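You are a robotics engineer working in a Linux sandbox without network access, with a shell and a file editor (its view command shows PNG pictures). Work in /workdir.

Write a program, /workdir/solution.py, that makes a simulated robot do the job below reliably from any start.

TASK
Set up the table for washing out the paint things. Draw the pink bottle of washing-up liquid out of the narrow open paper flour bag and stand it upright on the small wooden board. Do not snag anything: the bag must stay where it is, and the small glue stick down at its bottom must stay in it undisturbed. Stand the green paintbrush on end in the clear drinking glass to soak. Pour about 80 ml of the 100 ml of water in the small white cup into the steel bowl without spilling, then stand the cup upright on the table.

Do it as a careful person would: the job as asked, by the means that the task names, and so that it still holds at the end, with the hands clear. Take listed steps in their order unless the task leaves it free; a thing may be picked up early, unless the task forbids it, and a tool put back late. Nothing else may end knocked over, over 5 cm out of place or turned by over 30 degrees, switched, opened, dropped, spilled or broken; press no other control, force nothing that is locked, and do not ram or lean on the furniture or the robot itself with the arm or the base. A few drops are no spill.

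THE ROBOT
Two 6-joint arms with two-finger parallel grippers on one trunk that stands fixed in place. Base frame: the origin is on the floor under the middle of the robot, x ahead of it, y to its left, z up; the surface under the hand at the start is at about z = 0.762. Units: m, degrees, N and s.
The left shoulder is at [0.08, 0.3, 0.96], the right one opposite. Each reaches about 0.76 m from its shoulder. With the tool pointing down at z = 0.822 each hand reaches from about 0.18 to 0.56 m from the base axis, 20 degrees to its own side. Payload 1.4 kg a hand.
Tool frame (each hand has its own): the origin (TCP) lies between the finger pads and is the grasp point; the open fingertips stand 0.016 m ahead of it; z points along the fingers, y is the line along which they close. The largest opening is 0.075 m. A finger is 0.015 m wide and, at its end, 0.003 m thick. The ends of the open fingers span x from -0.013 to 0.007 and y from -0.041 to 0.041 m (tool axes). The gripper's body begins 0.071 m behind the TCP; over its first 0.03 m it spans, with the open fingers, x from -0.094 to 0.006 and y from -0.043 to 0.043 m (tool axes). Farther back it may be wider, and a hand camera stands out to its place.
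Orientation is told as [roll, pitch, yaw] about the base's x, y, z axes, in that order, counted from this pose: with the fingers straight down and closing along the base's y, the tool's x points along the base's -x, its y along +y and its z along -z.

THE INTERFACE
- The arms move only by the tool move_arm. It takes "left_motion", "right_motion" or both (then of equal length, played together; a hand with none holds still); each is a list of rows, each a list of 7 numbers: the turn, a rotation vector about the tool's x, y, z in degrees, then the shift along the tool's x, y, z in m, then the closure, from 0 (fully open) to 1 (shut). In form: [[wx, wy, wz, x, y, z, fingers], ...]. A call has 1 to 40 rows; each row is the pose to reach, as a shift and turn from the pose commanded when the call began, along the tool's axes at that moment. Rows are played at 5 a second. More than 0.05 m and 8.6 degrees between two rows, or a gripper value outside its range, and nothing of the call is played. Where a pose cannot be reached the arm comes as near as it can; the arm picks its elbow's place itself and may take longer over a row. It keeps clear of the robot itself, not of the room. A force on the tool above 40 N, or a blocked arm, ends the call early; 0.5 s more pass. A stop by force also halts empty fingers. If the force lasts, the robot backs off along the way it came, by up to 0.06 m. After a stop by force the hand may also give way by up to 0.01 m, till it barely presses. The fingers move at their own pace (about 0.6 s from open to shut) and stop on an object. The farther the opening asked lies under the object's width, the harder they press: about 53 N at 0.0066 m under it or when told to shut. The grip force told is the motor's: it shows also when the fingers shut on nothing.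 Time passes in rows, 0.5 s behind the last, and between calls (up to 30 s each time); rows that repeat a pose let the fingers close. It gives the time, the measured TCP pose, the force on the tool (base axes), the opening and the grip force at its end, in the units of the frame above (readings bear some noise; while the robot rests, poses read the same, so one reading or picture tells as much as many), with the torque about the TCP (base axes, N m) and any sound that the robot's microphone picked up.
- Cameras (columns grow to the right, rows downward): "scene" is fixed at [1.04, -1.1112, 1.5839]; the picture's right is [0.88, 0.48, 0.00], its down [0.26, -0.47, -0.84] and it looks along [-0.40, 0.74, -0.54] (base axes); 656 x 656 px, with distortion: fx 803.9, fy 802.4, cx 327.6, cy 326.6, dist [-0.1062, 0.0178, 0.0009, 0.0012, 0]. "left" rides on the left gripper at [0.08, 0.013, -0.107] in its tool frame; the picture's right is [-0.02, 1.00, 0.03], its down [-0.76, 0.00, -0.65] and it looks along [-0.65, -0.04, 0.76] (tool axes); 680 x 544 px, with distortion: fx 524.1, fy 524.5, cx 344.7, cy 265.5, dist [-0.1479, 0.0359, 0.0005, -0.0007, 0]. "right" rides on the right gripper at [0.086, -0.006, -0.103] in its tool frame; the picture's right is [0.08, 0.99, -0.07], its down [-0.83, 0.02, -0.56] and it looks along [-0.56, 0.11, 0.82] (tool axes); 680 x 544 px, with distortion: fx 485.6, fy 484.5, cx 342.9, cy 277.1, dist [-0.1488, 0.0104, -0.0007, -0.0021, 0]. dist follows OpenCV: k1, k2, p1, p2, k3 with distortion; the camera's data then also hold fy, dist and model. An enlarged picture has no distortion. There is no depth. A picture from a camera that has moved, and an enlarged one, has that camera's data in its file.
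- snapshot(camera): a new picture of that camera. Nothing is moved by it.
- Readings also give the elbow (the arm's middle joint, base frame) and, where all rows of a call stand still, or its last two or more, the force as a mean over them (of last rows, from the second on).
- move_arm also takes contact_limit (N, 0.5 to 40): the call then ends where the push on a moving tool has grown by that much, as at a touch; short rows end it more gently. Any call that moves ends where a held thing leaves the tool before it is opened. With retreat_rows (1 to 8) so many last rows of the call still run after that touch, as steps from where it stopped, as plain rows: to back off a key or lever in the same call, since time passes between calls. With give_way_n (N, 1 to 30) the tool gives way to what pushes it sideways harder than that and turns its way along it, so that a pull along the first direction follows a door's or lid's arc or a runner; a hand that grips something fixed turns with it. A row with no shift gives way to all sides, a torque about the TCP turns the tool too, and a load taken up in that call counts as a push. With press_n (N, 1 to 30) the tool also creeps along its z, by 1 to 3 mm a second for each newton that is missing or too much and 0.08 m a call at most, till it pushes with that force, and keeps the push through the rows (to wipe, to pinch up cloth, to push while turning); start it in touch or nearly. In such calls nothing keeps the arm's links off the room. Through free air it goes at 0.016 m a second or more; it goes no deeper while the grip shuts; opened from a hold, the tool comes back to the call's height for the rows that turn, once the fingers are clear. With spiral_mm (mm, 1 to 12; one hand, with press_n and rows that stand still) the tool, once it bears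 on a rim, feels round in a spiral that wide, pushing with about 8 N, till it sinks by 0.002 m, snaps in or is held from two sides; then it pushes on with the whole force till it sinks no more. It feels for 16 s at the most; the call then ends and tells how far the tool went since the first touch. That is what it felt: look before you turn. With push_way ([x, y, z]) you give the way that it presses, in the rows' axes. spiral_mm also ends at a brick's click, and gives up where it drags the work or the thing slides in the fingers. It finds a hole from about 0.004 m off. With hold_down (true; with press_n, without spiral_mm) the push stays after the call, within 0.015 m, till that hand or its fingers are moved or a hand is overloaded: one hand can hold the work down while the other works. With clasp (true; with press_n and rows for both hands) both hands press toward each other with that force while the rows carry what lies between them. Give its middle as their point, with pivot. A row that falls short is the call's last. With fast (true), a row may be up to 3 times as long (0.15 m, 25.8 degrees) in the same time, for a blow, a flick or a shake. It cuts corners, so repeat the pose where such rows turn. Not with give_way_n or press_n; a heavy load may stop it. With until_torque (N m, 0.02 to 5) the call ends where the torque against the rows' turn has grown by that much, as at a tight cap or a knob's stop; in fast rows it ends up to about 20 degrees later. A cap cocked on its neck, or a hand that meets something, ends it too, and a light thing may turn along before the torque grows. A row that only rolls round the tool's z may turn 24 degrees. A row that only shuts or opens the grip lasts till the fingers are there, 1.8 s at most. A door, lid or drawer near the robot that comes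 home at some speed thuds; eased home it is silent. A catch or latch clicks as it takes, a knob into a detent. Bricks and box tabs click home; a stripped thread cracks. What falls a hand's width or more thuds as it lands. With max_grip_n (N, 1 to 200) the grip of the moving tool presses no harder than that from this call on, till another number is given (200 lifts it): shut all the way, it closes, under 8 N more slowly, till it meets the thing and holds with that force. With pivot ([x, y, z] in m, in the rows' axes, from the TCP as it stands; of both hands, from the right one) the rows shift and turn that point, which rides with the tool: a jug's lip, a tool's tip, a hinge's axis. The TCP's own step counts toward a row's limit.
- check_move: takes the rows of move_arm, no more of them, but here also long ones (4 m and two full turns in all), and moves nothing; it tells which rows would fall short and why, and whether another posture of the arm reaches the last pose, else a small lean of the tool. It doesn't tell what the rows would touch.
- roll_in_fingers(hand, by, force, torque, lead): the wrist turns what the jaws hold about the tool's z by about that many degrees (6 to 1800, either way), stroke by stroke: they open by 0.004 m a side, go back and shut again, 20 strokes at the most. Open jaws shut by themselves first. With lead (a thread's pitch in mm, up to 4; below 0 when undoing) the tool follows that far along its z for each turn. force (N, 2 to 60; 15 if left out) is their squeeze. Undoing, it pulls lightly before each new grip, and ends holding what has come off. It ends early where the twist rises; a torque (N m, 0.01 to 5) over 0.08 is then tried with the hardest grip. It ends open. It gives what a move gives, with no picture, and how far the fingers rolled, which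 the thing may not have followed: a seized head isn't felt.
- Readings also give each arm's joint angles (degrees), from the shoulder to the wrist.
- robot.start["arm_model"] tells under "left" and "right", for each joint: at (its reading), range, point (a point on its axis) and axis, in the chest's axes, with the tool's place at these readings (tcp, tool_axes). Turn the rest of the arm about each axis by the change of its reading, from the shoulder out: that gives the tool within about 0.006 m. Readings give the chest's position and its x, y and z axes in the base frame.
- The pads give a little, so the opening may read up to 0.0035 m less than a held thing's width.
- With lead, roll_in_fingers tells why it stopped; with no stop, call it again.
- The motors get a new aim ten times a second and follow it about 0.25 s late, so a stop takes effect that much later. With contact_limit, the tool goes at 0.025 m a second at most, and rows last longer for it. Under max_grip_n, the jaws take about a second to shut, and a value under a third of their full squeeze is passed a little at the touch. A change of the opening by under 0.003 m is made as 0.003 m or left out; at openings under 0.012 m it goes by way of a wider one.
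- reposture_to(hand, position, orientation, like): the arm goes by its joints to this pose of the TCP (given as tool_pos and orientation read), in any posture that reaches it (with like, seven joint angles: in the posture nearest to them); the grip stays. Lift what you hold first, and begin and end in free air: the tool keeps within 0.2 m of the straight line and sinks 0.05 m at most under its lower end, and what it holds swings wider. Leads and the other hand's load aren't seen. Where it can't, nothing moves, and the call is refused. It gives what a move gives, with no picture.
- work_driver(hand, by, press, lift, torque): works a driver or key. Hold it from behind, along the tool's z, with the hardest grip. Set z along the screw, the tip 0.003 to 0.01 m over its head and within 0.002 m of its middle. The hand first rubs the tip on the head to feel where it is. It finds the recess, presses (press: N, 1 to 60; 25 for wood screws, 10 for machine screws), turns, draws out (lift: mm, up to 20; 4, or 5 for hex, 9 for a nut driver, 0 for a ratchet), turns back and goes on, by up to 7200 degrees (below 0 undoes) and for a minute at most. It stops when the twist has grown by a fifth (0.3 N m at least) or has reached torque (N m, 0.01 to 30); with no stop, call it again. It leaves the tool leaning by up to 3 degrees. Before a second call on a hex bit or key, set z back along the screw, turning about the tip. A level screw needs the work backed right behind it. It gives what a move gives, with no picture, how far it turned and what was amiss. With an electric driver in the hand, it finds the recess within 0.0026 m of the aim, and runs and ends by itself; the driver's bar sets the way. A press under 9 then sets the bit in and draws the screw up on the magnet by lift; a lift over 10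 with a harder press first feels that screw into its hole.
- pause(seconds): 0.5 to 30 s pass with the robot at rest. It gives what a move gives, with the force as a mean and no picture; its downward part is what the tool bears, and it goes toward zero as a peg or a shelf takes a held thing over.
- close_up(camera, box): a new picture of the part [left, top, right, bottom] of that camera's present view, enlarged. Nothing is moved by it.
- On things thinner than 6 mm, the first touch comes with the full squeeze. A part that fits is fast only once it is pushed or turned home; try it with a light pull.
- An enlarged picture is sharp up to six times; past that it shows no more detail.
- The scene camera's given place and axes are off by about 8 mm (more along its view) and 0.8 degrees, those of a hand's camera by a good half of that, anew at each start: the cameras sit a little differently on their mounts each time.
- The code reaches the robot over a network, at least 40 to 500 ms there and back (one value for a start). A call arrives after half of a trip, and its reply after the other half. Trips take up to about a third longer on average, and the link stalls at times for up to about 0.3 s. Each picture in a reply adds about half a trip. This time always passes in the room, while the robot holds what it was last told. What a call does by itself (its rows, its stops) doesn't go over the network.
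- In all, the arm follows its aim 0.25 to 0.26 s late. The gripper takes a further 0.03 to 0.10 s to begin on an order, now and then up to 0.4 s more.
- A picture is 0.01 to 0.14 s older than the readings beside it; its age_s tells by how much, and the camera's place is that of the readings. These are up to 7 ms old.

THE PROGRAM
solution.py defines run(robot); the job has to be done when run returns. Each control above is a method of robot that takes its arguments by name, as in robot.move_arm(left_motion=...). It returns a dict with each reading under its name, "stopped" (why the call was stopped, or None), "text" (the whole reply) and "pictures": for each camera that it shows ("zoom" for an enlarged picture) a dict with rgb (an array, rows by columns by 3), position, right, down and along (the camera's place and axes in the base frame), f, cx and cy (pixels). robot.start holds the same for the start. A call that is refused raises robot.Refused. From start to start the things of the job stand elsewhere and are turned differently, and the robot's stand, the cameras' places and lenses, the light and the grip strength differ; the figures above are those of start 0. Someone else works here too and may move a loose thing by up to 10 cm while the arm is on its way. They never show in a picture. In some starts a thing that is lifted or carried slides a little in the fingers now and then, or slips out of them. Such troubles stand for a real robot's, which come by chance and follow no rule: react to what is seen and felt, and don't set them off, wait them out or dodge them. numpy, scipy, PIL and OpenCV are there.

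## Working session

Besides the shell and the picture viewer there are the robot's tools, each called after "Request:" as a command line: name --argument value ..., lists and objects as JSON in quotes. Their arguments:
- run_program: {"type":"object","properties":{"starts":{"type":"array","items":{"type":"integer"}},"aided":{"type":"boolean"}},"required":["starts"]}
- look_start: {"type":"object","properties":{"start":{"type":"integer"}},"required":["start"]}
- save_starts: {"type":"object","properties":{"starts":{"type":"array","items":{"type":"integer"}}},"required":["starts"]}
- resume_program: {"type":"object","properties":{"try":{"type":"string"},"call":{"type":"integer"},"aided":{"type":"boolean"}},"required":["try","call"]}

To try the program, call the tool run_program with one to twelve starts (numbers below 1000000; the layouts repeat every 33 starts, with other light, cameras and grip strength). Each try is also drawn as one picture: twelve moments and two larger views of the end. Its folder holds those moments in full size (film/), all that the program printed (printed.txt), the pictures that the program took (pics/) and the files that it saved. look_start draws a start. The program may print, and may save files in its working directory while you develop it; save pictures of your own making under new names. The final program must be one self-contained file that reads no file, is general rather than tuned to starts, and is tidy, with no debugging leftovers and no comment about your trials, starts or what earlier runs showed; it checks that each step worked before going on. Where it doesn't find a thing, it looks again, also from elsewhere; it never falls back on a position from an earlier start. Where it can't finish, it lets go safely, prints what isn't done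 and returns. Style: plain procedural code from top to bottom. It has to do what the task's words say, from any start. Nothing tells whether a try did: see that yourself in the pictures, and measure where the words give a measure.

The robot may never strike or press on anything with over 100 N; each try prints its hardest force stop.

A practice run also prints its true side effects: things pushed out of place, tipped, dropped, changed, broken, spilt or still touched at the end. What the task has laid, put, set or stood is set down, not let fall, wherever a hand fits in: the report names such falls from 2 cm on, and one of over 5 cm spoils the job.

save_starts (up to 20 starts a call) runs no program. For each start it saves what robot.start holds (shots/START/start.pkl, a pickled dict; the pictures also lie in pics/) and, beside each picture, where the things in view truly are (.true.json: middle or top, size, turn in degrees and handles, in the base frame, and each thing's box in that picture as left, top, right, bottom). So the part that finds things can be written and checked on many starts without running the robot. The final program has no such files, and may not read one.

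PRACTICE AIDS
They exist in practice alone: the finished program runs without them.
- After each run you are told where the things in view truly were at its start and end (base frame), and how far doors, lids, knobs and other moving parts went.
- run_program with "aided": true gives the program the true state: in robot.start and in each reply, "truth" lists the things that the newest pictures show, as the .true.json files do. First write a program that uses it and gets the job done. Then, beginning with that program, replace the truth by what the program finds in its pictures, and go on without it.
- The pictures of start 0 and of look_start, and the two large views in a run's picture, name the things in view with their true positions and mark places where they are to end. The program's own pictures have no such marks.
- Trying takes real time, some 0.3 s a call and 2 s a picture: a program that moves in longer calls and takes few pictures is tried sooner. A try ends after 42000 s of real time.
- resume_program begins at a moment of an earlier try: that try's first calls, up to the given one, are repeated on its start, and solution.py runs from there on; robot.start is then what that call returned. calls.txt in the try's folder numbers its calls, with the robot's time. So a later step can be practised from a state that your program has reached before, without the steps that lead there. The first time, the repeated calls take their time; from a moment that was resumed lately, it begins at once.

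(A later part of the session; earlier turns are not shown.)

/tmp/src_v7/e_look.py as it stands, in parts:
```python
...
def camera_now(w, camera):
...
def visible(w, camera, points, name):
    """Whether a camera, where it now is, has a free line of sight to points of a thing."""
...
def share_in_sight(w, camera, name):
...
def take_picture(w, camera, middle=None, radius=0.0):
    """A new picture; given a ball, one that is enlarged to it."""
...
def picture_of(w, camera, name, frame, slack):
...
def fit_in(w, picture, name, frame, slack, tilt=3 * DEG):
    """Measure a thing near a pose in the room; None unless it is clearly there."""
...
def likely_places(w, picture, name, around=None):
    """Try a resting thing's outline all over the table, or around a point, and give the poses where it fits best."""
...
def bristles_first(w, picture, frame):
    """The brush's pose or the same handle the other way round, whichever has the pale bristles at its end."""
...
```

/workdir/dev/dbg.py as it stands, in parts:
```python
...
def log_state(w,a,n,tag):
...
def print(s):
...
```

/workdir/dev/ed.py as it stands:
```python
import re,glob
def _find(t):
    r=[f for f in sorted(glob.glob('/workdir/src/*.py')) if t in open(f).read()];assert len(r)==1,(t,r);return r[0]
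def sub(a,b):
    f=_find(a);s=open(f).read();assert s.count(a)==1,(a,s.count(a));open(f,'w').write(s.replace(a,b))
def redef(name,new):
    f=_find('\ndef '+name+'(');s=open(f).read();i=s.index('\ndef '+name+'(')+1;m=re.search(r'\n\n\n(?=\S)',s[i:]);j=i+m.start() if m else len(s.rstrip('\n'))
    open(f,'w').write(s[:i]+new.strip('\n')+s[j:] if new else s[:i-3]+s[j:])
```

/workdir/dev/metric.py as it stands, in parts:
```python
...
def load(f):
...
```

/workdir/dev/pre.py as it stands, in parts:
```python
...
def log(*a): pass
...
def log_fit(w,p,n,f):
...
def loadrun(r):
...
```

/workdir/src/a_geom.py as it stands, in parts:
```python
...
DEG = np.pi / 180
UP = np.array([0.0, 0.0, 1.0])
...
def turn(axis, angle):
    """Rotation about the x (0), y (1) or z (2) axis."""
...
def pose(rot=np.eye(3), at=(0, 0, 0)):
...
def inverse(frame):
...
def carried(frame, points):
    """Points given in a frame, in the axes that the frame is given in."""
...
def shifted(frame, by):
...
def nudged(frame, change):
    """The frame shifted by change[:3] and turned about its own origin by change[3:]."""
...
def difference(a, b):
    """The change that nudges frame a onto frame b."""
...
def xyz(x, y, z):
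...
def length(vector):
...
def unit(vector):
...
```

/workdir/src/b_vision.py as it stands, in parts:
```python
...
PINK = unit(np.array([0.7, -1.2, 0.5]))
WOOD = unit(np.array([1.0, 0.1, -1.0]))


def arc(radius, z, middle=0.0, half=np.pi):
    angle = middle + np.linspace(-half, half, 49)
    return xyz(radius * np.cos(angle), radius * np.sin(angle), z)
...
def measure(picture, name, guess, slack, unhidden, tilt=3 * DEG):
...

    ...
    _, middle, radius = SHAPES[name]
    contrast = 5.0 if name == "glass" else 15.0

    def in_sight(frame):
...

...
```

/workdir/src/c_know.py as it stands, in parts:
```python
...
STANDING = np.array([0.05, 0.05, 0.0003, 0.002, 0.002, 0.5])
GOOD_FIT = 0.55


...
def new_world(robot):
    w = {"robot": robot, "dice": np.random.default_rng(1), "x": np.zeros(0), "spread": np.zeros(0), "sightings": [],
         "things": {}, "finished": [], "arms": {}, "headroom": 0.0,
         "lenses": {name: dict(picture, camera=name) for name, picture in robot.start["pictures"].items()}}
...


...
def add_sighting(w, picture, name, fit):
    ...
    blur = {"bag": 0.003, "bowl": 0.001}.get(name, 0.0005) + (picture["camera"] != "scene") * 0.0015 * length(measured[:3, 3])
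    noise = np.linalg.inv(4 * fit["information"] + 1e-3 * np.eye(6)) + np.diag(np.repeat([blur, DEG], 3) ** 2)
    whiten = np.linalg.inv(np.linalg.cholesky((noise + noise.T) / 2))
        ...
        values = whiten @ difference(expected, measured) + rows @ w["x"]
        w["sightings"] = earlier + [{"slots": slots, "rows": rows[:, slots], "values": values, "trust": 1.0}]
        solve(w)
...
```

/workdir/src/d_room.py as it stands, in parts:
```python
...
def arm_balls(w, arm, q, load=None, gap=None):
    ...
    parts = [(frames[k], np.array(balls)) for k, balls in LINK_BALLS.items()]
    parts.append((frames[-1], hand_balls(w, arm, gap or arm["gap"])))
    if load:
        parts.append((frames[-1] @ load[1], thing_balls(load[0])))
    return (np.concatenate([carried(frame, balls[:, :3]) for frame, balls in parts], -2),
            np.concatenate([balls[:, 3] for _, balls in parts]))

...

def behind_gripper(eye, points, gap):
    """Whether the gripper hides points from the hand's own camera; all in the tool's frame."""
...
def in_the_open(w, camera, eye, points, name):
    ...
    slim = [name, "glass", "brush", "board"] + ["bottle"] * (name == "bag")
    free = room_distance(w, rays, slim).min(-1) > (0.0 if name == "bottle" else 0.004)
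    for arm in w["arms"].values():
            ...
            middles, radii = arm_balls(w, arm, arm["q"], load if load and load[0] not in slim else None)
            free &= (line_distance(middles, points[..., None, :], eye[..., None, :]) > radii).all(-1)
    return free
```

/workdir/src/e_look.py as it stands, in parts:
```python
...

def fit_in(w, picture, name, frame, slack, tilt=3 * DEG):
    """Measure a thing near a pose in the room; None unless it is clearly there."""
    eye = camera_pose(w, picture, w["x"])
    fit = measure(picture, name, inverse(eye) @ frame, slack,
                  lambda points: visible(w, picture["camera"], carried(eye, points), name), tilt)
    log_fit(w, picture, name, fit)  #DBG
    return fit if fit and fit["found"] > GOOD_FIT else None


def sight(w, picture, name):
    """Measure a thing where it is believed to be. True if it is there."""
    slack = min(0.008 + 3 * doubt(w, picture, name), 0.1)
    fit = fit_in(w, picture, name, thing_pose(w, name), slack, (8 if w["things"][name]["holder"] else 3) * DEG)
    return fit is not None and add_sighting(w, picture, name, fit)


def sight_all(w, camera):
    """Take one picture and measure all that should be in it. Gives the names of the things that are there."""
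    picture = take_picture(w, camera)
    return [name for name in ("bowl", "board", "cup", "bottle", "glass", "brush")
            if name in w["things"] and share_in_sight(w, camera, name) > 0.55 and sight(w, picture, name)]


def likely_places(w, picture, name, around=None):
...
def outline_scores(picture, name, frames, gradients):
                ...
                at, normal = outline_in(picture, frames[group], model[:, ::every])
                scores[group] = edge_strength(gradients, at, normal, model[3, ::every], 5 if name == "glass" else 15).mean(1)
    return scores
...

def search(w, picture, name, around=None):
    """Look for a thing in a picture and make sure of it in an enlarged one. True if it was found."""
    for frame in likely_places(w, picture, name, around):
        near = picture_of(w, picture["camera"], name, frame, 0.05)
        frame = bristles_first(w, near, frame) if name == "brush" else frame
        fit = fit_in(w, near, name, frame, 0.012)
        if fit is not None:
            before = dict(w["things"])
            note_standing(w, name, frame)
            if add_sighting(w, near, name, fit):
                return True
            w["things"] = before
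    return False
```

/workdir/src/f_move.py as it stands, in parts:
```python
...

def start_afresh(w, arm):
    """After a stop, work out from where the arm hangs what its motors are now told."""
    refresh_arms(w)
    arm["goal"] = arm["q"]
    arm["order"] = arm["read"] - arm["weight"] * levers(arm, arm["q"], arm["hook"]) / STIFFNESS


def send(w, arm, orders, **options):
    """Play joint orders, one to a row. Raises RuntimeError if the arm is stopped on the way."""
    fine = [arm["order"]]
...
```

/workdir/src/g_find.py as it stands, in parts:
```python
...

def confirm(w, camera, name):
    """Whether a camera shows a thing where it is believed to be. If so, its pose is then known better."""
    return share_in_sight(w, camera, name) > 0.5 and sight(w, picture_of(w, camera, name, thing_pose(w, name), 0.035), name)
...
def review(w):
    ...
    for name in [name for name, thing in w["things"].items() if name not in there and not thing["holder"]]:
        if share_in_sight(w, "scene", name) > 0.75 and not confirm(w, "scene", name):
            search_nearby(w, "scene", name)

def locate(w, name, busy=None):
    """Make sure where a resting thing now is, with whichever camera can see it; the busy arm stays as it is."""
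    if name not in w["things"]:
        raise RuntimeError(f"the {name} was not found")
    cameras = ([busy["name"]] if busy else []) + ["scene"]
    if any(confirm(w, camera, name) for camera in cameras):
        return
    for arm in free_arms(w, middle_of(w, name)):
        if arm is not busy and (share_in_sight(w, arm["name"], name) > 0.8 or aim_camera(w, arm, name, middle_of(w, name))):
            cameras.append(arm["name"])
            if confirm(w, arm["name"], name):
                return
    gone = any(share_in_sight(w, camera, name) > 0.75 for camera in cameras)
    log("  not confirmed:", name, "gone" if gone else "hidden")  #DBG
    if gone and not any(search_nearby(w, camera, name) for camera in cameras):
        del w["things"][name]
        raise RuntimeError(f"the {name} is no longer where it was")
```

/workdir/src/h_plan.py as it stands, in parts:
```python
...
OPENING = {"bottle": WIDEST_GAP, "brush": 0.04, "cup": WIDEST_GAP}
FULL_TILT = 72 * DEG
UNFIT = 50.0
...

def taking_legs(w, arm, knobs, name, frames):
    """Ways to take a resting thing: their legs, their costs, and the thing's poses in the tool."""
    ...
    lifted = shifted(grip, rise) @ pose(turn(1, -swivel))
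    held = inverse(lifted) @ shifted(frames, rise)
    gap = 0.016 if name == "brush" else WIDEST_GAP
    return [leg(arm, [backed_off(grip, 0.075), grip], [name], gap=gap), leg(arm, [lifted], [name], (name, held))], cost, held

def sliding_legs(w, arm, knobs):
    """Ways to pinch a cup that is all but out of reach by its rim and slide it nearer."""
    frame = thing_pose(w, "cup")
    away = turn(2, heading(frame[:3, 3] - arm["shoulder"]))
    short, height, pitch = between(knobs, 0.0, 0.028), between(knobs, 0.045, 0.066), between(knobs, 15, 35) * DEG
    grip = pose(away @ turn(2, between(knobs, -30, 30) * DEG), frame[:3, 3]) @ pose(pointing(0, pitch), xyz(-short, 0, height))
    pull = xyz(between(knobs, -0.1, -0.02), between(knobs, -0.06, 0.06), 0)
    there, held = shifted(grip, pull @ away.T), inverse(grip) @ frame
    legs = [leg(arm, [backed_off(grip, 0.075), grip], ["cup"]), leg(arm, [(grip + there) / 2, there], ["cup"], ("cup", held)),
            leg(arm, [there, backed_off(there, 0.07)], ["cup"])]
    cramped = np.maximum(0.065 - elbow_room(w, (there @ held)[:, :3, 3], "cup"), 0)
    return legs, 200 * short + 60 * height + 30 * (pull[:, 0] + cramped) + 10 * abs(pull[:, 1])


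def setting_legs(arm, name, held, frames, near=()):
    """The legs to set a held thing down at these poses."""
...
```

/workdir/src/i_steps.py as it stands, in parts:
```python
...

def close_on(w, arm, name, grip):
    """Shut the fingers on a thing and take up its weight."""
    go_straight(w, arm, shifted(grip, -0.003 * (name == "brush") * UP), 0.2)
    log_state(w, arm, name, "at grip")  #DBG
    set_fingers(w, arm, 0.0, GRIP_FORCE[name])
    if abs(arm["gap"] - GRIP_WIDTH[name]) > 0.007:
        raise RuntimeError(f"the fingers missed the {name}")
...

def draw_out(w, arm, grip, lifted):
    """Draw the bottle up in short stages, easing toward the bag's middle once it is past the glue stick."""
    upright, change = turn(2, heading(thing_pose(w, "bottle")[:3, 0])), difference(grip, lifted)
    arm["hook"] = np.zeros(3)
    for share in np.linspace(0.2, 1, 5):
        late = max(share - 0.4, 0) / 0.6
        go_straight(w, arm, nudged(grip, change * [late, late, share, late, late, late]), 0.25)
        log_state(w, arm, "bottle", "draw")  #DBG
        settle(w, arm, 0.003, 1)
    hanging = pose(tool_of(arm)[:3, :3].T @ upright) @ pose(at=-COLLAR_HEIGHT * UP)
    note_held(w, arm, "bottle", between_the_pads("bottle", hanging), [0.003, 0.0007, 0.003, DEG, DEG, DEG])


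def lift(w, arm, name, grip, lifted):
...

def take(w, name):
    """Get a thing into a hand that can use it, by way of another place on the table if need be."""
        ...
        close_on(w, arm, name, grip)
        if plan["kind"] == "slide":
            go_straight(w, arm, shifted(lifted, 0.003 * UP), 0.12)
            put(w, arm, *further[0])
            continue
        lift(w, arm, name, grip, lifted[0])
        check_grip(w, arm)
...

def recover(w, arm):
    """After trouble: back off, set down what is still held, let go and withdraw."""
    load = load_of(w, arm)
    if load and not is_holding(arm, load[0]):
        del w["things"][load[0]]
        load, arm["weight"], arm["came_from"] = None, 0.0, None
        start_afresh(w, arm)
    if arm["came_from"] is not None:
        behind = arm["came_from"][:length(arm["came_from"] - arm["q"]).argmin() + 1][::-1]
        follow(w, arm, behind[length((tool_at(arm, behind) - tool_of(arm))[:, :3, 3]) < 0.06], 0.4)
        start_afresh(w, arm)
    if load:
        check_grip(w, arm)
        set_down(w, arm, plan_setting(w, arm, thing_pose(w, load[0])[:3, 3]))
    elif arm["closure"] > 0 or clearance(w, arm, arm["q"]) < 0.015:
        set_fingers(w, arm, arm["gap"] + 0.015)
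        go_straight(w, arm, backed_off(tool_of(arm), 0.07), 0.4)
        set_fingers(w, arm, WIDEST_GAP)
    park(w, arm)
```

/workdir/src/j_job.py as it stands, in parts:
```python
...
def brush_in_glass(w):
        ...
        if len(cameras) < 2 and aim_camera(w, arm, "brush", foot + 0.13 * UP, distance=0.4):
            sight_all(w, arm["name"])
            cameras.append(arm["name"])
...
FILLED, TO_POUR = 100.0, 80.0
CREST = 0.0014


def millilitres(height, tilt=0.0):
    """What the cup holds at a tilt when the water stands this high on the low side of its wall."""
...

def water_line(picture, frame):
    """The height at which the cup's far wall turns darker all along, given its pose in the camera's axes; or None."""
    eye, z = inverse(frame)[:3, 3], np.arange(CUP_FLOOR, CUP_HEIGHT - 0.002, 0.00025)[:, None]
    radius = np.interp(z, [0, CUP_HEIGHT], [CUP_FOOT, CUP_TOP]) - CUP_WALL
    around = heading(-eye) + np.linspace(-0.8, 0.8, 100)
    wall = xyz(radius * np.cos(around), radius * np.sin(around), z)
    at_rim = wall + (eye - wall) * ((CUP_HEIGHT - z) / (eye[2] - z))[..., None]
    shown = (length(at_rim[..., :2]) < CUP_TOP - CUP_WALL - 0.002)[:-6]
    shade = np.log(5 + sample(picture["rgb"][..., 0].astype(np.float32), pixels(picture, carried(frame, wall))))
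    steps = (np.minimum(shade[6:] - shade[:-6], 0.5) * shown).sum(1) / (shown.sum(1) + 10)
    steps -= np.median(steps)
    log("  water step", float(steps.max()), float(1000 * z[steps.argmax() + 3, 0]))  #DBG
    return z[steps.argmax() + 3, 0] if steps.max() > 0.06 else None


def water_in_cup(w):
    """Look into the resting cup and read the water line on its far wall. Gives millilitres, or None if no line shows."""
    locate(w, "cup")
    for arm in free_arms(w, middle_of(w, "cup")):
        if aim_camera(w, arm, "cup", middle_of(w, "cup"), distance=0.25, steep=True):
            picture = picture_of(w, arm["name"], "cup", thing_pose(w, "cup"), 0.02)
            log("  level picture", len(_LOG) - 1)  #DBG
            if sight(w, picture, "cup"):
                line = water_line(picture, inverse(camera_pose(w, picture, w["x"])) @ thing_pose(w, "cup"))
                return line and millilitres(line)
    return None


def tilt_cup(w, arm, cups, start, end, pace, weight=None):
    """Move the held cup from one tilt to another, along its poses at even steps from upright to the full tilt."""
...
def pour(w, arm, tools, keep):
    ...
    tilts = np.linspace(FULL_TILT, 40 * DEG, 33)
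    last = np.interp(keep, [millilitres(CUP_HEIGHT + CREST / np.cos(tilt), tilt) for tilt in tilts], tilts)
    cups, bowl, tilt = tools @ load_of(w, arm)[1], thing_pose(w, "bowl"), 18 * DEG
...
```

```bash
cd /workdir && cat > dev/t14.py <<'E'
exec(open('/workdir/dev/pre.py').read())
def wl(picture, frame,c,k):
    eye, z = inverse(frame)[:3, 3], np.arange(CUP_FLOOR, CUP_HEIGHT - 0.002, 0.00025)[:, None]
    radius = np.interp(z, [0, CUP_HEIGHT], [CUP_FOOT, CUP_TOP]) - CUP_WALL
    around = heading(-eye) + np.linspace(-0.8, 0.8, 100)
    wall = xyz(radius * np.cos(around), radius * np.sin(around), z)
    at_rim = wall + (eye - wall) * ((CUP_HEIGHT - z) / (eye[2] - z))[..., None]
    shown = (length(at_rim[..., :2]) < CUP_TOP - CUP_WALL - 0.002)[:-k]
    shade = np.log(5 + sample(picture["rgb"].astype(np.float32), pixels(picture, carried(frame, wall))))@c
    steps = ((shade[k:] - shade[:-k]) * shown).sum(1) / (shown.sum(1) + 10)
    steps -= np.median(steps)
    i=steps.argmax();o=steps[i+10:].max() if i+10<len(steps) else 0
    return '%5.2f %.2f/%.2f'%(1000*z[i+k//2,0],steps[i],o)
for f in sorted(glob.glob('/workdir/dev/levels_*.pkl')):
  for r,i,p,fr,fp,t in pickle.load(open(f,'rb')):
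    print('%10s'%f'{r}:{i}',' | '.join(wl(p,fp,np.array(c),k) for c in ([1,0,0],[2,-.5,-.5],[3,-1,-1],[2,-1,-1]) for k in (6,10)))
for t in (65,66,67,68,69,71): print(t,[round(millilitres(CUP_HEIGHT+c/np.cos(t*DEG),t*DEG),1) for c in (0,.0003,.0005,.0014)])
E
python3 dev/t14.py
```

```text
  8_23:106 44.00 0.37/0.01 | 44.50 0.38/0.02 | 43.75 0.48/0.01 | 44.25 0.51/0.02 | 43.75 0.60/0.01 | 44.25 0.64/0.01 | 43.75 0.23/0.00 | 44.00 0.28/-0.01
  8_23:145 11.75 0.08/0.02 | 12.25 0.09/0.03 | 11.75 0.18/0.03 | 12.25 0.18/0.04 | 11.75 0.28/0.03 | 12.00 0.29/0.04 | 11.75 0.20/0.02 | 11.75 0.23/0.03
   8_29:86 43.75 0.40/0.00 | 44.25 0.41/0.00 | 43.75 0.51/0.00 | 44.25 0.55/0.01 | 43.75 0.63/0.01 | 44.00 0.69/0.01 | 43.75 0.22/-0.01 | 44.00 0.28/-0.02
  8_29:124 43.75 0.39/0.01 | 44.25 0.40/0.02 | 43.75 0.48/0.00 | 44.00 0.53/0.00 | 43.75 0.58/0.01 | 44.00 0.68/0.01 | 43.50 0.18/-0.01 | 43.75 0.26/-0.02
  8_29:168 11.75 0.05/0.02 | 12.50 0.04/0.04 | 12.00 0.13/0.03 | 12.50 0.17/0.05 | 12.25 0.22/0.03 | 12.50 0.29/0.05 | 12.50 0.21/0.01 | 12.50 0.24/0.01
    8_5:68 43.75 0.37/0.01 | 44.25 0.38/0.01 | 43.75 0.49/0.01 | 44.25 0.51/0.00 | 43.75 0.60/0.01 | 44.25 0.64/0.01 | 43.75 0.23/-0.00 | 44.00 0.26/-0.01
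    8_5:83 43.75 0.36/0.01 | 44.25 0.36/0.02 | 43.75 0.48/0.01 | 44.25 0.49/0.02 | 43.75 0.60/0.01 | 44.25 0.62/0.02 | 43.75 0.23/-0.00 | 44.00 0.25/-0.01
    8_5:89 43.75 0.35/0.01 | 44.25 0.36/0.01 | 43.75 0.47/0.02 | 44.25 0.48/0.01 | 43.75 0.59/0.02 | 44.25 0.61/0.02 | 43.75 0.22/0.00 | 44.00 0.24/-0.01
    8_5:95 43.75 0.37/0.01 | 44.25 0.37/0.01 | 43.75 0.49/0.01 | 44.25 0.50/0.01 | 43.75 0.62/0.01 | 44.25 0.62/0.01 | 43.75 0.24/-0.00 | 44.00 0.26/-0.01
   8_18:73 43.75 0.37/0.01 | 44.25 0.39/0.02 | 43.75 0.47/0.01 | 44.25 0.51/0.01 | 43.75 0.58/0.01 | 44.25 0.63/0.01 | 43.75 0.21/0.00 | 44.00 0.25/-0.00
  8_18:111 35.25 0.09/0.01 | 35.50 0.11/0.02 | 35.25 0.17/0.01 | 35.50 0.23/0.02 | 35.50 0.26/0.02 | 35.50 0.34/0.02 | 35.50 0.18/0.01 | 35.50 0.22/0.01
  8_18:126 36.50 0.21/0.02 | 37.00 0.23/0.03 | 36.50 0.30/0.03 | 36.75 0.35/0.04 | 36.50 0.39/0.04 | 36.75 0.47/0.05 | 36.50 0.17/0.01 | 36.50 0.23/0.01
  8_18:169 12.75 0.01/0.01 | 15.50 0.01/0.01 | 13.00 0.09/0.02 | 13.25 0.11/0.02 | 13.00 0.17/0.02 | 13.25 0.22/0.03 | 13.25 0.17/0.02 | 13.25 0.22/0.02
  8_12:163 43.75 0.37/0.00 | 44.25 0.38/0.00 | 43.75 0.46/0.01 | 44.00 0.49/0.01 | 43.75 0.55/0.01 | 44.00 0.62/0.01 | 43.75 0.18/0.00 | 44.00 0.24/0.00
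  8_12:200 10.50 0.05/0.03 | 16.25 0.03/0.03 | 10.50 0.10/0.03 | 11.00 0.12/0.04 | 10.75 0.16/0.04 | 11.00 0.23/0.05 | 11.50 0.16/0.02 | 11.00 0.22/0.03
   8_17:69 44.00 0.40/0.01 | 44.50 0.41/0.02 | 44.00 0.51/0.01 | 44.25 0.52/0.01 | 43.75 0.61/0.01 | 44.25 0.65/0.02 | 43.75 0.22/0.00 | 44.00 0.26/0.00
   8_17:84 44.00 0.34/0.01 | 44.50 0.35/0.01 | 43.75 0.44/0.01 | 44.25 0.47/0.01 | 43.75 0.54/0.01 | 44.25 0.58/0.02 | 43.75 0.19/-0.00 | 44.00 0.24/-0.01
   8_17:93 44.00 0.37/0.01 | 44.50 0.37/0.01 | 44.00 0.46/0.01 | 44.25 0.48/0.01 | 43.75 0.56/0.01 | 44.25 0.60/0.02 | 43.75 0.20/-0.00 | 44.00 0.23/-0.01
  8_17:100 44.00 0.38/0.01 | 44.50 0.39/0.01 | 44.00 0.48/0.01 | 44.25 0.51/0.01 | 43.75 0.59/0.02 | 44.25 0.63/0.01 | 43.75 0.21/-0.00 | 44.00 0.24/-0.01
65 [np.float64(21.6), np.float64(22.4), np.float64(22.9), np.float64(25.3)]
66 [np.float64(20.1), np.float64(20.8), np.float64(21.3), np.float64(23.7)]
67 [np.float64(18.6), np.float64(19.3), np.float64(19.8), np.float64(22.1)]
68 [np.float64(17.2), np.float64(17.9), np.float64(18.3), np.float64(20.6)]
69 [np.float64(15.8), np.float64(16.5), np.float64(16.9), np.float64(19.1)]
71 [np.float64(13.1), np.float64(13.8), np.float64(14.2), np.float64(16.3)]
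```

```bash
cd /workdir && python3 - <<'E'
exec(open('dev/ed.py').read())
redef('water_line','''
def water_line(picture, frame):
    """The height under which the cup's far wall looks less red, given the cup's pose in the camera's axes; or None."""
    eye, z = inverse(frame)[:3, 3], np.arange(CUP_FLOOR, CUP_HEIGHT - 0.002, 0.00025)[:, None]
    around = heading(-eye) + np.linspace(-0.8, 0.8, 100)
    wall = xyz(inner_radius(z) * np.cos(around), inner_radius(z) * np.sin(around), z)
    at_rim = wall + (eye - wall) * ((CUP_HEIGHT - z) / (eye[2] - z))[..., None]
    shown = (length(at_rim[..., :2]) < inner_radius(CUP_HEIGHT) - 0.002)[:-6]
    redness = np.log(5 + sample(picture["rgb"].astype(np.float32), pixels(picture, carried(frame, wall)))) @ [2, -1, -1]
    steps = ((redness[6:] - redness[:-6]) * shown).sum(1) / (shown.sum(1) + 10)
    steps -= np.median(steps)
    log("  water step", float(steps.max()), float(1000 * z[steps.argmax() + 3, 0]), "ml", millilitres(z[steps.argmax() + 3, 0]))  #DBG
    return z[steps.argmax() + 3, 0] if steps.max() > 0.08 else None
''')
sub('''CREST = 0.0014


def millilitres''','''

def inner_radius(z):
    return np.interp(z, [0, CUP_HEIGHT], [CUP_FOOT, CUP_TOP]) - CUP_WALL


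def millilitres''')
sub('''    radius = np.interp(z, [0, CUP_HEIGHT], [CUP_FOOT, CUP_TOP]) - CUP_WALL
    dry = np.clip((np.interp(height, z, radius) - (height''','''    radius = inner_radius(z)
    dry = np.clip((inner_radius(height) - (height''')
sub("millilitres(CUP_HEIGHT + CREST / np.cos(tilt), tilt)","millilitres(CUP_HEIGHT, tilt)")
sub('FULL_TILT = 72 * DEG','FULL_TILT = 69 * DEG')
redef('water_in_cup','''
def water_in_cup(w):
    """Look into the resting cup and read the water line on its far wall. Gives millilitres, or None if no line shows."""
    locate(w, "cup")
    for arm in free_arms(w, middle_of(w, "cup")):
        if aim_camera(w, arm, "cup", middle_of(w, "cup"), distance=0.25, steep=True):
            picture = picture_of(w, arm["name"], "cup", thing_pose(w, "cup"), 0.02)
            log("  level picture", len(_LOG) - 1)  #DBG
            fit = fit_in(w, picture, "cup", thing_pose(w, "cup"), 0.02)
            if is_good(fit):
                line = water_line(picture, fit["pose"])
                return line and millilitres(line)
    return None
''')
E
./lg 8_18 0 60 all | head -70; echo; ./lg 8_12 0 60 all | head -70
```

```text
 0 . -1 left fingers 0.82 misfit 4 
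 0 . -1 right fingers 0.80 misfit 4 
 10 . 1 scene bag 0.59 misfit 5 
 10 . 2 scene bowl 0.86 misfit 7 
 10 . 3 scene board 0.84 misfit 0 
 10 . 4 scene bottle 0.70 misfit 1 
 10 . 5 scene cup 0.87 misfit 0 
 10 . 6 scene brush 0.84 misfit 0 
 10 . 7 scene glass 0.75 misfit 0 
 21 . 8 left bowl poor 0.13
 25 . 9 left board 0.81 misfit 0 
 25 . 9 left bottle 0.61 misfit 1 
 25 . 9 left brush 0.83 misfit 1 
 27 . 10 right board 0.75 misfit 2 
 27 . 10 right cup 0.74 misfit 1 
 30 . 11 right board 0.79 misfit 2 
 30 . 11 right cup 0.86 misfit 1 
 30 . 11 right bottle 0.74 misfit 1 
 30 things bag [-5 2 0] bowl [-220 888 0] board [-4 -5 0] bottle [-3 -4 0] cup [-2 -2 0] brush [-2 -4 0] glass [-1 -3 0]
 30 == bottle_onto_board
 30 . 12 scene board 0.84 misfit 0 
 30 . 13 scene bottle 0.71 misfit 1 
 30 . 14 scene bowl 0.71 misfit 1 
 30 . 14 scene board 0.84 misfit 19 REFUSED
 30 . 14 scene cup 0.86 misfit 1 
 30 . 14 scene bottle 0.62 misfit 2 
 30 . 14 scene glass 0.71 misfit 7 
 30 . 14 scene brush 0.72 misfit 1 
 30 . 15 scene bag 0.61 misfit 5 
 30 . 16 scene board 0.84 misfit 0 
 30 . 17 scene board 0.84 misfit 0 
 30 . 18 scene bag 0.64 misfit 5 
 30 . 19 scene bottle 0.71 misfit 1 
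 38 plan bottle left 5.21 direct [ 20.1 68.2 48.5 -28. 88.5 0.4]
 42 . 20 left board 0.82 misfit 1 
 42 . 20 left brush 0.84 misfit 0 
 46 . 21 left cup 0.79 misfit 5 
 46 . 21 left bottle 0.64 misfit 2 
 50 . 22 scene bottle 0.71 misfit 1 
 57 . 23 scene bottle 0.72 misfit 1 

 0 . -1 left fingers 0.84 misfit 3 
 0 . -1 right fingers 0.86 misfit 1 
 10 . 1 scene bag 0.61 misfit 1 
 10 . 2 scene bowl 0.83 misfit 0 
 10 . 3 scene board 0.69 misfit 0 
 10 . 4 scene bottle 0.76 misfit 1 
 10 . 5 scene cup 0.88 misfit 0 
 10 . 6 scene brush 0.61 misfit 0 
 10 . 7 scene glass 0.79 misfit 3 
 22 . 8 left board 0.85 misfit 4 
 25 . 9 left bottle 0.60 misfit 1 
 28 . 10 right bowl 0.80 misfit 4 
 28 . 10 right cup 0.87 misfit 1 
 28 . 10 right brush poor 0.40
 32 . 11 right board 0.79 misfit 7 
 32 . 11 right bottle 0.76 misfit 0 
 32 things bag [-6 2 3] bowl [-3 1 3] board [-7 -1 2] bottle [-7 1 2] cup [-4 2 3] brush [39 21 2] glass [-4 2 3]
 32 == bottle_onto_board
 32 . 12 scene board 0.69 misfit 0 
 32 . 13 scene bottle 0.77 misfit 1 
 32 . 14 scene bowl 0.79 misfit 3 
 32 . 14 scene board 0.63 misfit 3 
 32 . 14 scene cup 0.84 misfit 2 
 32 . 14 scene bottle 0.73 misfit 2 
 32 . 14 scene glass 0.74 misfit 8 
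 32 . 14 scene brush 0.83 misfit 52 REFUSED
 32 . 15 scene bag 0.70 misfit 19 REFUSED
 32 . 17 scene bag poor 0.42
 32 . 18 scene bag poor 0.41
 32 . 19 scene bag poor 0.46
 32 . 20 scene bag poor 0.35
 32 . 21 scene brush 0.85 misfit 85 REFUSED
 32 . 23 scene brush poor 0.43
 32 . 24 scene brush 0.84 misfit 0 
 32 . 25 scene board 0.68 misfit 0 
 32 . 26 scene bag 0.55 misfit 7 
 32 . 27 scene bottle 0.77 misfit 1 
 49 plan bottle right 2.03 direct [ 1.6 -2.7 143.8 -36.4 89.8 -0. ]
 55 . 28 right board 0.69 misfit 1 
 59 . 29 right bottle 0.76 misfit 1 
```

```bash
cd /workdir && ./lg 8_18 57 520; echo; cat runs/008_start18/printed.txt
```

```text
 65 at grip off [-1.1 -0.8 2. -0.2 -0.1 -0.2] gap 75.0 #25 err [-2.7 -2.4 0.4] tilt 0 0 bag [0.754, 0.031, 0.863] 0
 71 extra weight -0.12
 76 draw off [-0.3 -0.4 -3.5 0.3 0.2 0. ] gap 29.9 #26 err [-2.9 -2.5 -0.9] tilt 0 1 bag [0.754, 0.031, 0.863] 0
 80 draw off [ 0.4 -1.2 -2.3 0.2 0.1 -0.1] gap 29.9 #27 err [-3. -2.4 -2.7] tilt 0 0 bag [0.754, 0.031, 0.863] 0
 82 draw off [ 0.1 -1.1 -4.3 0.4 1. -0.2] gap 29.9 #28 err [-3.5 -3. -1.3] tilt 4 4 bag [0.754, 0.031, 0.863] 0
 86 draw off [ 0.4 1.5 -7.9 0.8 1.7 0.1] gap 29.9 #29 err [-0.3 -3.6 -0.1] tilt 6 8 bag [0.754, 0.031, 0.863] 0
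 90 draw off [ 2. -0.3 -10.7 0.7 1.7 -0.2] gap 29.9 #30 err [ 3.4 -6.6 -0.3] tilt 8 13 bag [0.754, 0.031, 0.863] 0
 92 grip change [ 1.8 2. -1.2] off [ 0.5 -0.5 -2.1 -0. 0.9 -0.1] gap 29.9 #33 err [-13.3 2.3 -1.1] tilt 9 1 bag [0.754, 0.031, 0.863] 0
103 grip change [ 1. 0.2 -1.5] off [ 0.2 -0.8 -0.6 -0. 0.8 -0.3] gap 29.9 #45 err [-9.8 0.1 -1.7] tilt 7 1 bag [0.754, 0.031, 0.863] 0
112 down off [ 0.4 1.2 1. -0.1 0.2 0.3] gap 29.9 #46 err [-9.8 -0.7 -1.1] tilt 5 0 bag [0.754, 0.031, 0.863] 0
123 == brush_into_glass
123 plan brush left 2.59 direct [ 9.7 60.2 61.2 41.3 63.5 -53.8]
151 at grip off [ 1.4 1.7 3. 0.1 -0.2 -0. ] gap 39.6 #58 err [-4.4 -1.3 1. ] tilt 0 0
158 lifted off [ 0.5 0.2 1.7 0. -0.6 0.3] gap 11.4 #59 err [-3.7 -0.7 2.6] tilt 14 0
158 grip change [-1.7 0.4 0.9] off [ 0.5 0.2 1.7 0. -0.6 0.3] gap 11.4 #61 err [-3.4 -2.3 2.4] tilt 15 1
168 grip change [ 1.1 -0.9 -0.6] off [ 0.8 1.4 1.7 0.2 -0.6 0.3] gap 11.2 #66 err [-3.8 -0.2 0.6] tilt 89 89
182 leaning off [ 0.4 1.1 2.2 -0.9 -0.8 -0.2] gap 11.2 #67 err [-3.3 -0.5 1. ] tilt 78 77
201 == pour_water
205 level picture 73
210 plan cup right 6.30 relay [11.3 60.7 65.4 1.5 91.6 1.4]
241 at grip off [-1. -0.7 -1.5 -0.2 0.2 0. ] gap 75.0 #83 err [-5.4 -0.1 1. ] tilt 0 0
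246 extra weight 0.63
250 lifted off [ 2.4 0.1 0.5 0. -0.9 0.2] gap 63.2 #84 err [-5.9 -0.9 1.7] tilt 1 1
250 grip change [0.5 0.7 0.2] off [ 2.4 0.1 0.5 0. -0.9 0.2] gap 63.2 #87 err [-5.6 -0.2 0.6] tilt 1 1
264 down off [-0.2 1.7 0.1 0.2 -0.6 0.1] gap 63.2 #88 err [-5.7 -0.5 -0.6] tilt 1 1
274 plan cup left 2.42 direct [31.5 63.7 63.9 -2. 89.5 0.2]
301 at grip off [-0.9 -0.9 -0. -0.2 0.1 0.2] gap 75.0 #100 err [-5. -1.3 0.9] tilt 0 0
306 extra weight -0.71
312 lifted off [-1.9 0. -4.3 0.4 0.4 0. ] gap 66.0 #101 err [-4.5 -0.5 3. ] tilt 1 0
312 grip change [0.3 0.5 0.7] off [-2. 0. -4.3 0.4 0.4 0. ] gap 66.0 #104 err [-4.3 -0.9 2.3] tilt 1 1
319 !! ['stopped in row 11 (left hand): the held thing left the tool; the commanded pose is now the measured one']
319 TROUBLE pour_water the left arm was stopped (stopped in row 11 (left hand): the held thing left the tool; the commanded pose is now the measured one)
321 TROUBLE recover the cup has slipped out of the fingers
321 == pour_water
325 not confirmed: cup gone
330 level picture 111
338 plan cup left 2.50 direct [ 27. 50.1 90. -12.9 89.2 -0.1]
364 at grip off [ 5.9 -2.1 6.5 -1. -1.8 0.1] gap 0.0 #123 err [-5.2 -0.5 0.5] tilt 0 0
365 TROUBLE pour_water the fingers missed the cup
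376 == pour_water
382 level picture 126
389 plan cup left 2.54 direct [ 28.4 49.7 91.4 -13.6 95.4 4.5]
414 at grip off [ 3.1 -1.2 2.8 -0.2 -0.6 0.3] gap 74.6 #142 err [-4.7 -1.4 -0.3] tilt 0 0
419 extra weight 0.75
425 lifted off [-2. 1.6 -7.1 0.2 0.5 -0.2] gap 65.8 #143 err [ 0.7 -2.4 14.5] tilt 1 1
425 grip change [12.9 4.1 -1.1] off [-2. 1.6 -7.1 0.2 0.5 -0.2] gap 65.8 #146 err [-3.4 -1.5 1.6] tilt 1 0
447 grip change [0. 0. 0.] off [-3.8 1.4 2.6 0.8 0.5 0.1] gap 65.5 #150 err [-5.1 2.5 1.1] tilt 2 1
447 pour psi 9 lip [-3.7 22.9 82. ] 74.01 grip [ 6.8 5.4 53.5] pitch 37
451 grip change [ 3. -1.1 -0.8] off [-1.5 0.4 1.8 0.6 1.2 0.3] gap 65.5 #154 err [-4.5 -0.5 -0.5] tilt 16 16
460 grip change [0.1 0.1 0.4] off [-1.9 -1.1 2. 0.1 1.5 -0.6] gap 65.5 #158 err [-4.5 -0.6 0.4] tilt 40 40
472 grip change [ 0.1 -0.9 -2.1] off [-4.4 -2.5 -2.2 -0.3 1.2 -0.1] gap 64.3 #162 err [-3.5 0.4 0.3] tilt 58 59
481 poured 68.4 off [-2.4 0.2 -1.5 0.2 1.1 -0.3] gap 64.1 #163 err [-4.3 0.3 0. ] tilt 67 68
492 grip change [0. 0. 0.] off [-6.2 -3.6 -7.7 -1. 2.2 -0.8] gap 64.1 #164 err [-4.3 -0.3 1. ] tilt 3 2
516 down off [ 1.9 -0.5 2.5 -0.2 -0.8 0.1] gap 62.2 #167 err [-2.3 -1.9 0.6] tilt 1 1

Trouble: the left arm was stopped (stopped in row 11 (left hand): the held thing left the tool; the commanded pose is now the measured one).
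Trouble: the cup has slipped out of the fingers.
Trouble: the fingers missed the cup.
```

```bash
cd /workdir && python3 - <<'E'
exec(open('dev/ed.py').read())
# graded verdicts
sub('GOOD_FIT = 0.55\n','GOOD_FIT, NO_FIT = 0.55, 0.36\n')
redef('fit_in','''
def fit_in(w, picture, name, frame, slack, tilt=3 * DEG):
    """Measure a thing near a pose in the room."""
    eye = camera_pose(w, picture, w["x"])
    fit = measure(picture, name, inverse(eye) @ frame, slack,
                  lambda points: visible(w, picture["camera"], carried(eye, points), name), tilt)
    log_fit(w, picture, name, fit)  #DBG
    return fit


def is_good(fit):
    return fit is not None and fit["found"] > GOOD_FIT
''')
redef('sight','''
def sight(w, picture, name):
    """Measure a thing where it is believed to be. Gives "there", "gone" or "unclear"."""
    slack = min(0.008 + 3 * doubt(w, picture, name), 0.1)
    fit = fit_in(w, picture, name, thing_pose(w, name), slack, (8 if w["things"][name]["holder"] else 3) * DEG)
    if is_good(fit):
        return "there" if add_sighting(w, picture, name, fit) else "unclear"
    return "gone" if fit and fit["found"] < NO_FIT and share_in_sight(w, picture["camera"], name) > 0.75 else "unclear"
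''')
redef('sight_all','''
def sight_all(w, camera):
    """Take one picture and measure all that should be in it. Gives the names of the things that are there."""
    picture = take_picture(w, camera)
    return [name for name in ("bowl", "board", "cup", "bottle", "glass", "brush")
            if name in w["things"] and share_in_sight(w, camera, name) > 0.55 and sight(w, picture, name) == "there"]
''')
redef('search','''
def search(w, picture, name, around=None):
    """Look for a thing in a picture and make sure of it in an enlarged one. True if it was found."""
    for frame in likely_places(w, picture, name, around):
        if any(other == name and length(frame[:3, 3] - at) < 0.3 * SHAPES[name][2] for other, at in w["mistaken"]):
            continue
        near = picture_of(w, picture["camera"], name, frame, 0.05)
        frame = bristles_first(w, near, frame) if name == "brush" else frame
        fit = fit_in(w, near, name, frame, 0.012)
        if is_good(fit):
            before = dict(w["things"])
            note_standing(w, name, frame)
            if add_sighting(w, near, name, fit):
                return True
            w["things"] = before
    return False
''')
sub('"things": {}, "finished": [], "arms"','"things": {}, "finished": [], "mistaken": [], "arms"')
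sub('''        w["sightings"] = earlier + [{"slots": slots, "rows": rows[:, slots], "values": values, "trust": 1.0}]''',
'''        w["sightings"] = earlier + [{"camera": picture["camera"], "slots": slots, "rows": rows[:, slots], "values": values,
                                     "trust": 1.0}]''')
sub('''    noise = np.linalg.inv(4 * fit["information"] + 1e-3 * np.eye(6)) + np.diag(np.repeat([blur, DEG], 3) ** 2)''',
'''    blurs = np.repeat([blur, (3 if name == "bag" else 1) * DEG], 3)
    noise = np.linalg.inv(4 * fit["information"] + 1e-3 * np.eye(6)) + np.diag(blurs ** 2)''')
open('src/c_know.py','a').write('''

def sightings_of(w, name):
    """The sightings of a thing at its present place."""
    return [seen for seen in w["sightings"] if np.isin(w["things"][name]["slot"], seen["slots"]).any()]
''')
redef('confirm','''
def look_at(w, camera, name):
    """What a camera, where it now is, shows of a thing's place: "there", "gone", "unclear" or "hidden"."""
    if share_in_sight(w, camera, name) < 0.5:
        return "hidden"
    return sight(w, picture_of(w, camera, name, thing_pose(w, name), 0.035), name)
''')
redef('survey','''
def cross_check(w, name):
    """Look from another side at what only the scene camera has shown, and search on if it proves to be something else."""
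    for _ in range(3):
        if name not in w["things"] or any(seen["camera"] != "scene" for seen in sightings_of(w, name)):
            return
        arm = free_arms(w, middle_of(w, name))[0]
        if share_in_sight(w, arm["name"], name) < 0.8:
            if not aim_camera(w, arm, name, middle_of(w, name), distance=0.45) or name in sight_all(w, arm["name"]):
                return
        if look_at(w, arm["name"], name) != "gone":
            return
        log("  MISTAKEN", name, 1000 * thing_pose(w, name)[:3, 3])  #DBG
        w["mistaken"].append((name, thing_pose(w, name)[:3, 3]))
        for seen in sightings_of(w, name):
            seen["rows"], seen["values"] = 0 * seen["rows"], 0 * seen["values"]
        del w["things"][name]
        search(w, take_picture(w, "scene"), name)


def search_from_above(w):
    """Look with the hands' cameras for what is still missing, first where the scene camera can't see."""
    x, y = np.meshgrid(np.arange(0.1, 0.9, 0.05), np.arange(-0.9, 0.9, 0.05))
    spots = xyz(x.ravel(), y.ravel(), table_height(w) + 0.03)
    room = elbow_room(w, spots, None)
    chance = (room > 0.03) * np.where(visible(w, "scene", spots, None), 1.0, 5.0)
    if w["things"]:
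        chance *= np.exp(-(length(spots - np.mean([middle_of(w, name) for name in w["things"]], 0)) / 0.35) ** 2)
    for _ in range(12):
        missing = [name for name in THINGS if name not in w["things"]]
        if not missing:
            break
        spot = spots[(np.exp(-(length(spots - spots[:, None]) / 0.1) ** 2) @ chance * (room > 0.03)).argmax()]
        arm = free_arms(w, spot)[0]
        chance[length(spots - spot) < 0.1] *= 0.3
        if aim_camera(w, arm, missing[0], spot, distance=0.5):
            sight_all(w, arm["name"])
            search_missing(w, arm["name"])
            shown = in_picture(w["lenses"][arm["name"]], carried(inverse(camera_now(w, arm["name"])), spots), 60)
            chance[shown & visible(w, arm["name"], spots, None)] *= 0.2


def survey(w):
    """Find the things that aren't known. Till then the arms keep high above the table."""
    w["headroom"], w["mistaken"] = 0.2, []
    try:
        search_missing(w, "scene")
        for arm in w["arms"].values():
            marks = [name for name in ("bowl", "board", "cup", "bottle") if name in w["things"]]
            for name in sorted(marks, key=lambda name: length(middle_of(w, name) - arm["shoulder"]))[:2]:
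                if not load_of(w, arm) and aim_camera(w, arm, name, middle_of(w, name), distance=0.5):
                    sight_all(w, arm["name"])
        for name in THINGS:
            cross_check(w, name)
        search_from_above(w)
    finally:
        w["headroom"] = 0.0
''')
sub('''not confirm(w, "scene", name):''','''look_at(w, "scene", name) != "there":''')
redef('locate','''
def locate(w, name, busy=None):
    """Make sure where a resting thing now is, with whichever camera can see it; the busy arm stays as it is."""
    if name not in w["things"]:
        raise RuntimeError(f"the {name} was not found")
    idle = [arm["name"] for arm in free_arms(w, middle_of(w, name)) if arm is not busy]
    verdicts = {}
    for camera in ([busy["name"]] if busy else []) + ["scene"] + idle:
        if camera in idle and share_in_sight(w, camera, name) < 0.8:
            aim_camera(w, w["arms"][camera], name, middle_of(w, name))
        verdicts[camera] = look_at(w, camera, name)
        if verdicts[camera] == "there":
            return
    log("  not confirmed:", name, verdicts)  #DBG
    cameras = [camera for camera in verdicts if share_in_sight(w, camera, name) > 0.75 or "gone" in verdicts.values()]
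    if not any(search_nearby(w, camera, name) for camera in cameras) and "gone" in verdicts.values():
        del w["things"][name]
        raise RuntimeError(f"the {name} is no longer where it was")
''')
sub('''        confirm(w, camera, name)
    arm["hook"]''','''        look_at(w, camera, name)
    arm["hook"]''')
# occlusion
redef('behind_gripper','''
def behind_gripper(start, end, gap, least=0.0):
    """Whether the gripper stands on a line of sight that starts near it; all in the tool's frame."""
    reach = np.minimum(np.linspace(least, 0.18, 30), length(end - start)[..., None])
    return gripper_distance(start[..., None, :] + unit(end - start)[..., None, :] * reach[..., None], gap).min(-1) < 0.003
''')
sub('''arm["gap"])
    return free


def share''','''arm["gap"], 0.04)
    return free


def share''')
sub('''.min(-1) > (0.0 if name == "bottle" else 0.004)''','''.min(-1) > 0.004''')
sub('''            free &= (line_distance(middles, points[..., None, :], eye[..., None, :]) > radii).all(-1)
''','''            free &= (line_distance(middles, points[..., None, :], eye) > radii).all(-1)
            to_tool = inverse(tool_at(arm, arm["q"]))
            free &= ~behind_gripper(carried(to_tool, points), carried(to_tool, [eye]), arm["gap"])
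''')
sub('''    contrast = 5.0 if name == "glass" else 15.0
''','''    contrast = CONTRAST.get(name, 15.0)
''')
sub('''model[3, ::every], 5 if name == "glass" else 15).mean(1)''','''model[3, ::every], CONTRAST.get(name, 15.0)).mean(1)''')
sub('''WOOD = unit(np.array([1.0, 0.1, -1.0]))
''','''WOOD = unit(np.array([1.0, 0.1, -1.0]))

# The step in colour at which an edge counts half, for the things whose edges are faint.
CONTRAST = {"glass": 5.0, "bottle": 11.0}
''')
# bottle swivel
sub('''    held = inverse(lifted) @ shifted(frames, rise)
''','''    held = swivelled(inverse(grip) @ frames, swivel)
''')
sub('''def taking_legs(''','''def swivelled(held, angle):
    """A bottle's pose in the tool after the hand has pitched up: past what the pads' friction bears, it swings down."""
    return pose(turn(1, np.maximum(angle - 7.5 * DEG, 0))) @ held


def taking_legs(''')
redef('draw_out','''
def draw_out(w, arm, grip, lifted):
    """Draw the bottle up in short stages, easing toward the bag's middle once it is past the glue stick."""
    held, change = load_of(w, arm)[1], difference(grip, lifted)
    for share in np.linspace(0.2, 1, 5):
        late = max(share - 0.4, 0) / 0.6
        hanging = swivelled(held, late * length(change[3:]))
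        arm["hook"] = carried(hanging, [BALANCE_HEIGHT["bottle"] * UP])[0]
        go_straight(w, arm, nudged(grip, change * [late, late, share, late, late, late]), 0.25)
        log_state(w, arm, "bottle", "draw")  #DBG
        settle(w, arm, 0.003, 1)
    note_held(w, arm, "bottle", hanging, [0.003, 0.0007, 0.003, DEG, DEG, DEG])
''')
# wall pinch
redef('sliding_legs','''
def sliding_legs(w, arm, knobs):
    """Ways to pinch the side wall of a cup that is all but out of reach, above the water, and slide the cup nearer."""
    frame = thing_pose(w, "cup")
    away = turn(2, heading(frame[:3, 3] - arm["shoulder"]))
    short, dip, pitch = between(knobs, 0.004, 0.028), between(knobs, 0.007, 0.011), between(knobs, 15, 45) * DEG
    at = xyz(-short, np.sign(between(knobs, -1, 1)) * (0.0325 - 0.2 * short), CUP_HEIGHT + 0.005 + 0.016 * np.sin(pitch) - dip)
    grip = pose(away @ turn(2, between(knobs, -30, 30) * DEG), frame[:3, 3]) @ pose(pointing(0, pitch), at)
    pull = xyz(between(knobs, -0.1, -0.02), between(knobs, -0.06, 0.06), 0)
    there, held = shifted(grip, pull @ away.T), inverse(grip) @ frame
    legs = [leg(arm, [backed_off(grip, 0.075), grip], ["cup"]), leg(arm, [(grip + there) / 2, there], ["cup"], ("cup", held)),
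            leg(arm, [there, backed_off(shifted(there, 0.02 * UP), 0.05)], ["cup"])]
    cramped = np.maximum(0.065 - elbow_room(w, (there @ held)[:, :3, 3], "cup"), 0)
    return legs, 400 * (short - dip) + 30 * (pull[:, 0] + cramped) + 10 * abs(pull[:, 1]) + 7
''')
sub('''        close_on(w, arm, name, grip)
        if plan["kind"] == "slide":
            go_straight(w, arm, shifted(lifted, 0.003 * UP), 0.12)
            put(w, arm, *further[0])
            continue
''','''        if plan["kind"] == "slide":
            slide_cup(w, arm, *further[0])
            continue
        close_on(w, arm, name, grip)
''')
sub('''def take(w, name):''','''def slide_cup(w, arm, there, away):
    """Close gently on the cup's wall, draw the cup over the table and let it go."""
    held = inverse(tool_of(arm)) @ thing_pose(w, "cup")
    log_state(w, arm, "cup", "at wall")  #DBG
    for gap in (0.024, 0.02, 0.016, 0.012, 0.0):
        set_fingers(w, arm, gap, 15)
        log_state(w, arm, "cup", "pinch")  #DBG
    go_straight(w, arm, there, 0.1)
    note_standing(w, "cup", tool_of(arm) @ held, STANDING * [0.25, 0.25, 1, 1, 1, 1])
    log_state(w, arm, "cup", "slid")  #DBG
    set_fingers(w, arm, 0.05)
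    go_straight(w, arm, away, 0.3)
    set_fingers(w, arm, WIDEST_GAP)


def take(w, name):''')
# recovery
redef('recover','''
def recover(w, arm):
    """After trouble: back off, set down what is still held, let go and withdraw."""
    load = load_of(w, arm)
    if load and not is_holding(arm, load[0]):
        del w["things"][load[0]]
        load, arm["came_from"] = None, None
        follow(w, arm, arm["goal"], weight=0.0)
    if arm["came_from"] is not None:
        behind = arm["came_from"][:length(arm["came_from"] - arm["q"]).argmin() + 1][::-1]
        follow(w, arm, behind[length((tool_at(arm, behind) - tool_of(arm))[:, :3, 3]) < 0.06], 0.4)
    if load:
        check_grip(w, arm)
        set_down(w, arm, plan_setting(w, arm, thing_pose(w, load[0])[:3, 3]))
    elif arm["closure"] > 0 or clearance(w, arm, arm["q"]) < 0.015:
        set_fingers(w, arm, arm["gap"] + 0.015)
        go_straight(w, arm, backed_off(tool_of(arm), 0.07), 0.4)
        set_fingers(w, arm, WIDEST_GAP)
    park(w, arm)
''')
redef('start_afresh','''
def start_afresh(w, arm):
    """After a stop the motors are told to stay where they were read. Let the arm come to rest and go on from there."""
    arm["order"] = arm["read"]
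    take_readings(w, w["robot"].pause(seconds=1.5))
    arm["weight"] *= arm["gap"] > 0.005
    refresh_arms(w)
    arm["goal"] = arm["q"]
''')
E
python3 - <<'E'
exec(open('/workdir/dev/pre.py').read())
for r,t0,t1 in (('8_18',312,345),('8_12',0,0)):
    L=loadrun(r)
    for m in L['moves']:
        if t0<=m['t']<=t1 and m['hand']=='left': print('%.0f'%m['t'],m['n'],'order',m['order']/DEG,'read',m['read']/DEG,m['gap'],round(m['weight'],2))
E
grep -n '!!' runs/008_*/log.txt | cut -c1-420
```

```text
312 5 order [32.42 57.56 59.86  2.34 91.91  0.02] read [32.4 59.5 61.4  3.8 91.8  0. ] 0.066 1.24
319 31 order [  0.35   2.91  87.1   34.55 118.74  19.18] read [24.  32.1 89.4 -0.7 94.2  1.6] 0.049 1.24
321 6 order [25.45 36.74 86.39 -2.24 93.11  0.86] read [25.3 36.5 87.3 -0.4 93.2  0.8] 0.0 1.24
330 12 order [20.74  7.02 71.5  64.46 82.7  39.17] read [20.8  8.9 72.  64.5 82.9 38.7] 0.0 1.24
334 9 order [  0.34 -26.66  99.19  58.09  92.39  -0.39] read [  1.3 -24.4  97.5  59.6  93.   -0.3] 0.0 1.24
343 15 order [-26.25   4.13 101.    73.8  128.21  -6.94] read [-25.3   5.3  99.6  75.2 129.   -6.2] 0.0 1.24
runs/008_start12/log.txt:192:378   !! ["right hand out of reach, approached as far as the arm can: row 3 (row 3: the arm would meet the robot's body; short by 0.006 m and 0.0 degrees)"]
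runs/008_start12/log.txt:208:405   !! ["right hand out of reach, approached as far as the arm can: row 4 (row 4: the arm would meet the robot's body; short by 0.004 m and 0.0 degrees)"]
runs/008_start12/log.txt:224:431   !! ["right hand out of reach, approached as far as the arm can: row 4 (row 4: the arm would meet the robot's body; short by 0.005 m and 0.0 degrees)"]
runs/008_start12/log.txt:241:459   !! ["right hand out of reach, approached as far as the arm can: row 1 (row 1: the arm would meet the robot's body; short by 0.004 m and 1.0 degrees)"]
runs/008_start18/log.txt:166:319   !! ['stopped in row 11 (left hand): the held thing left the tool; the commanded pose is now the measured one']
```

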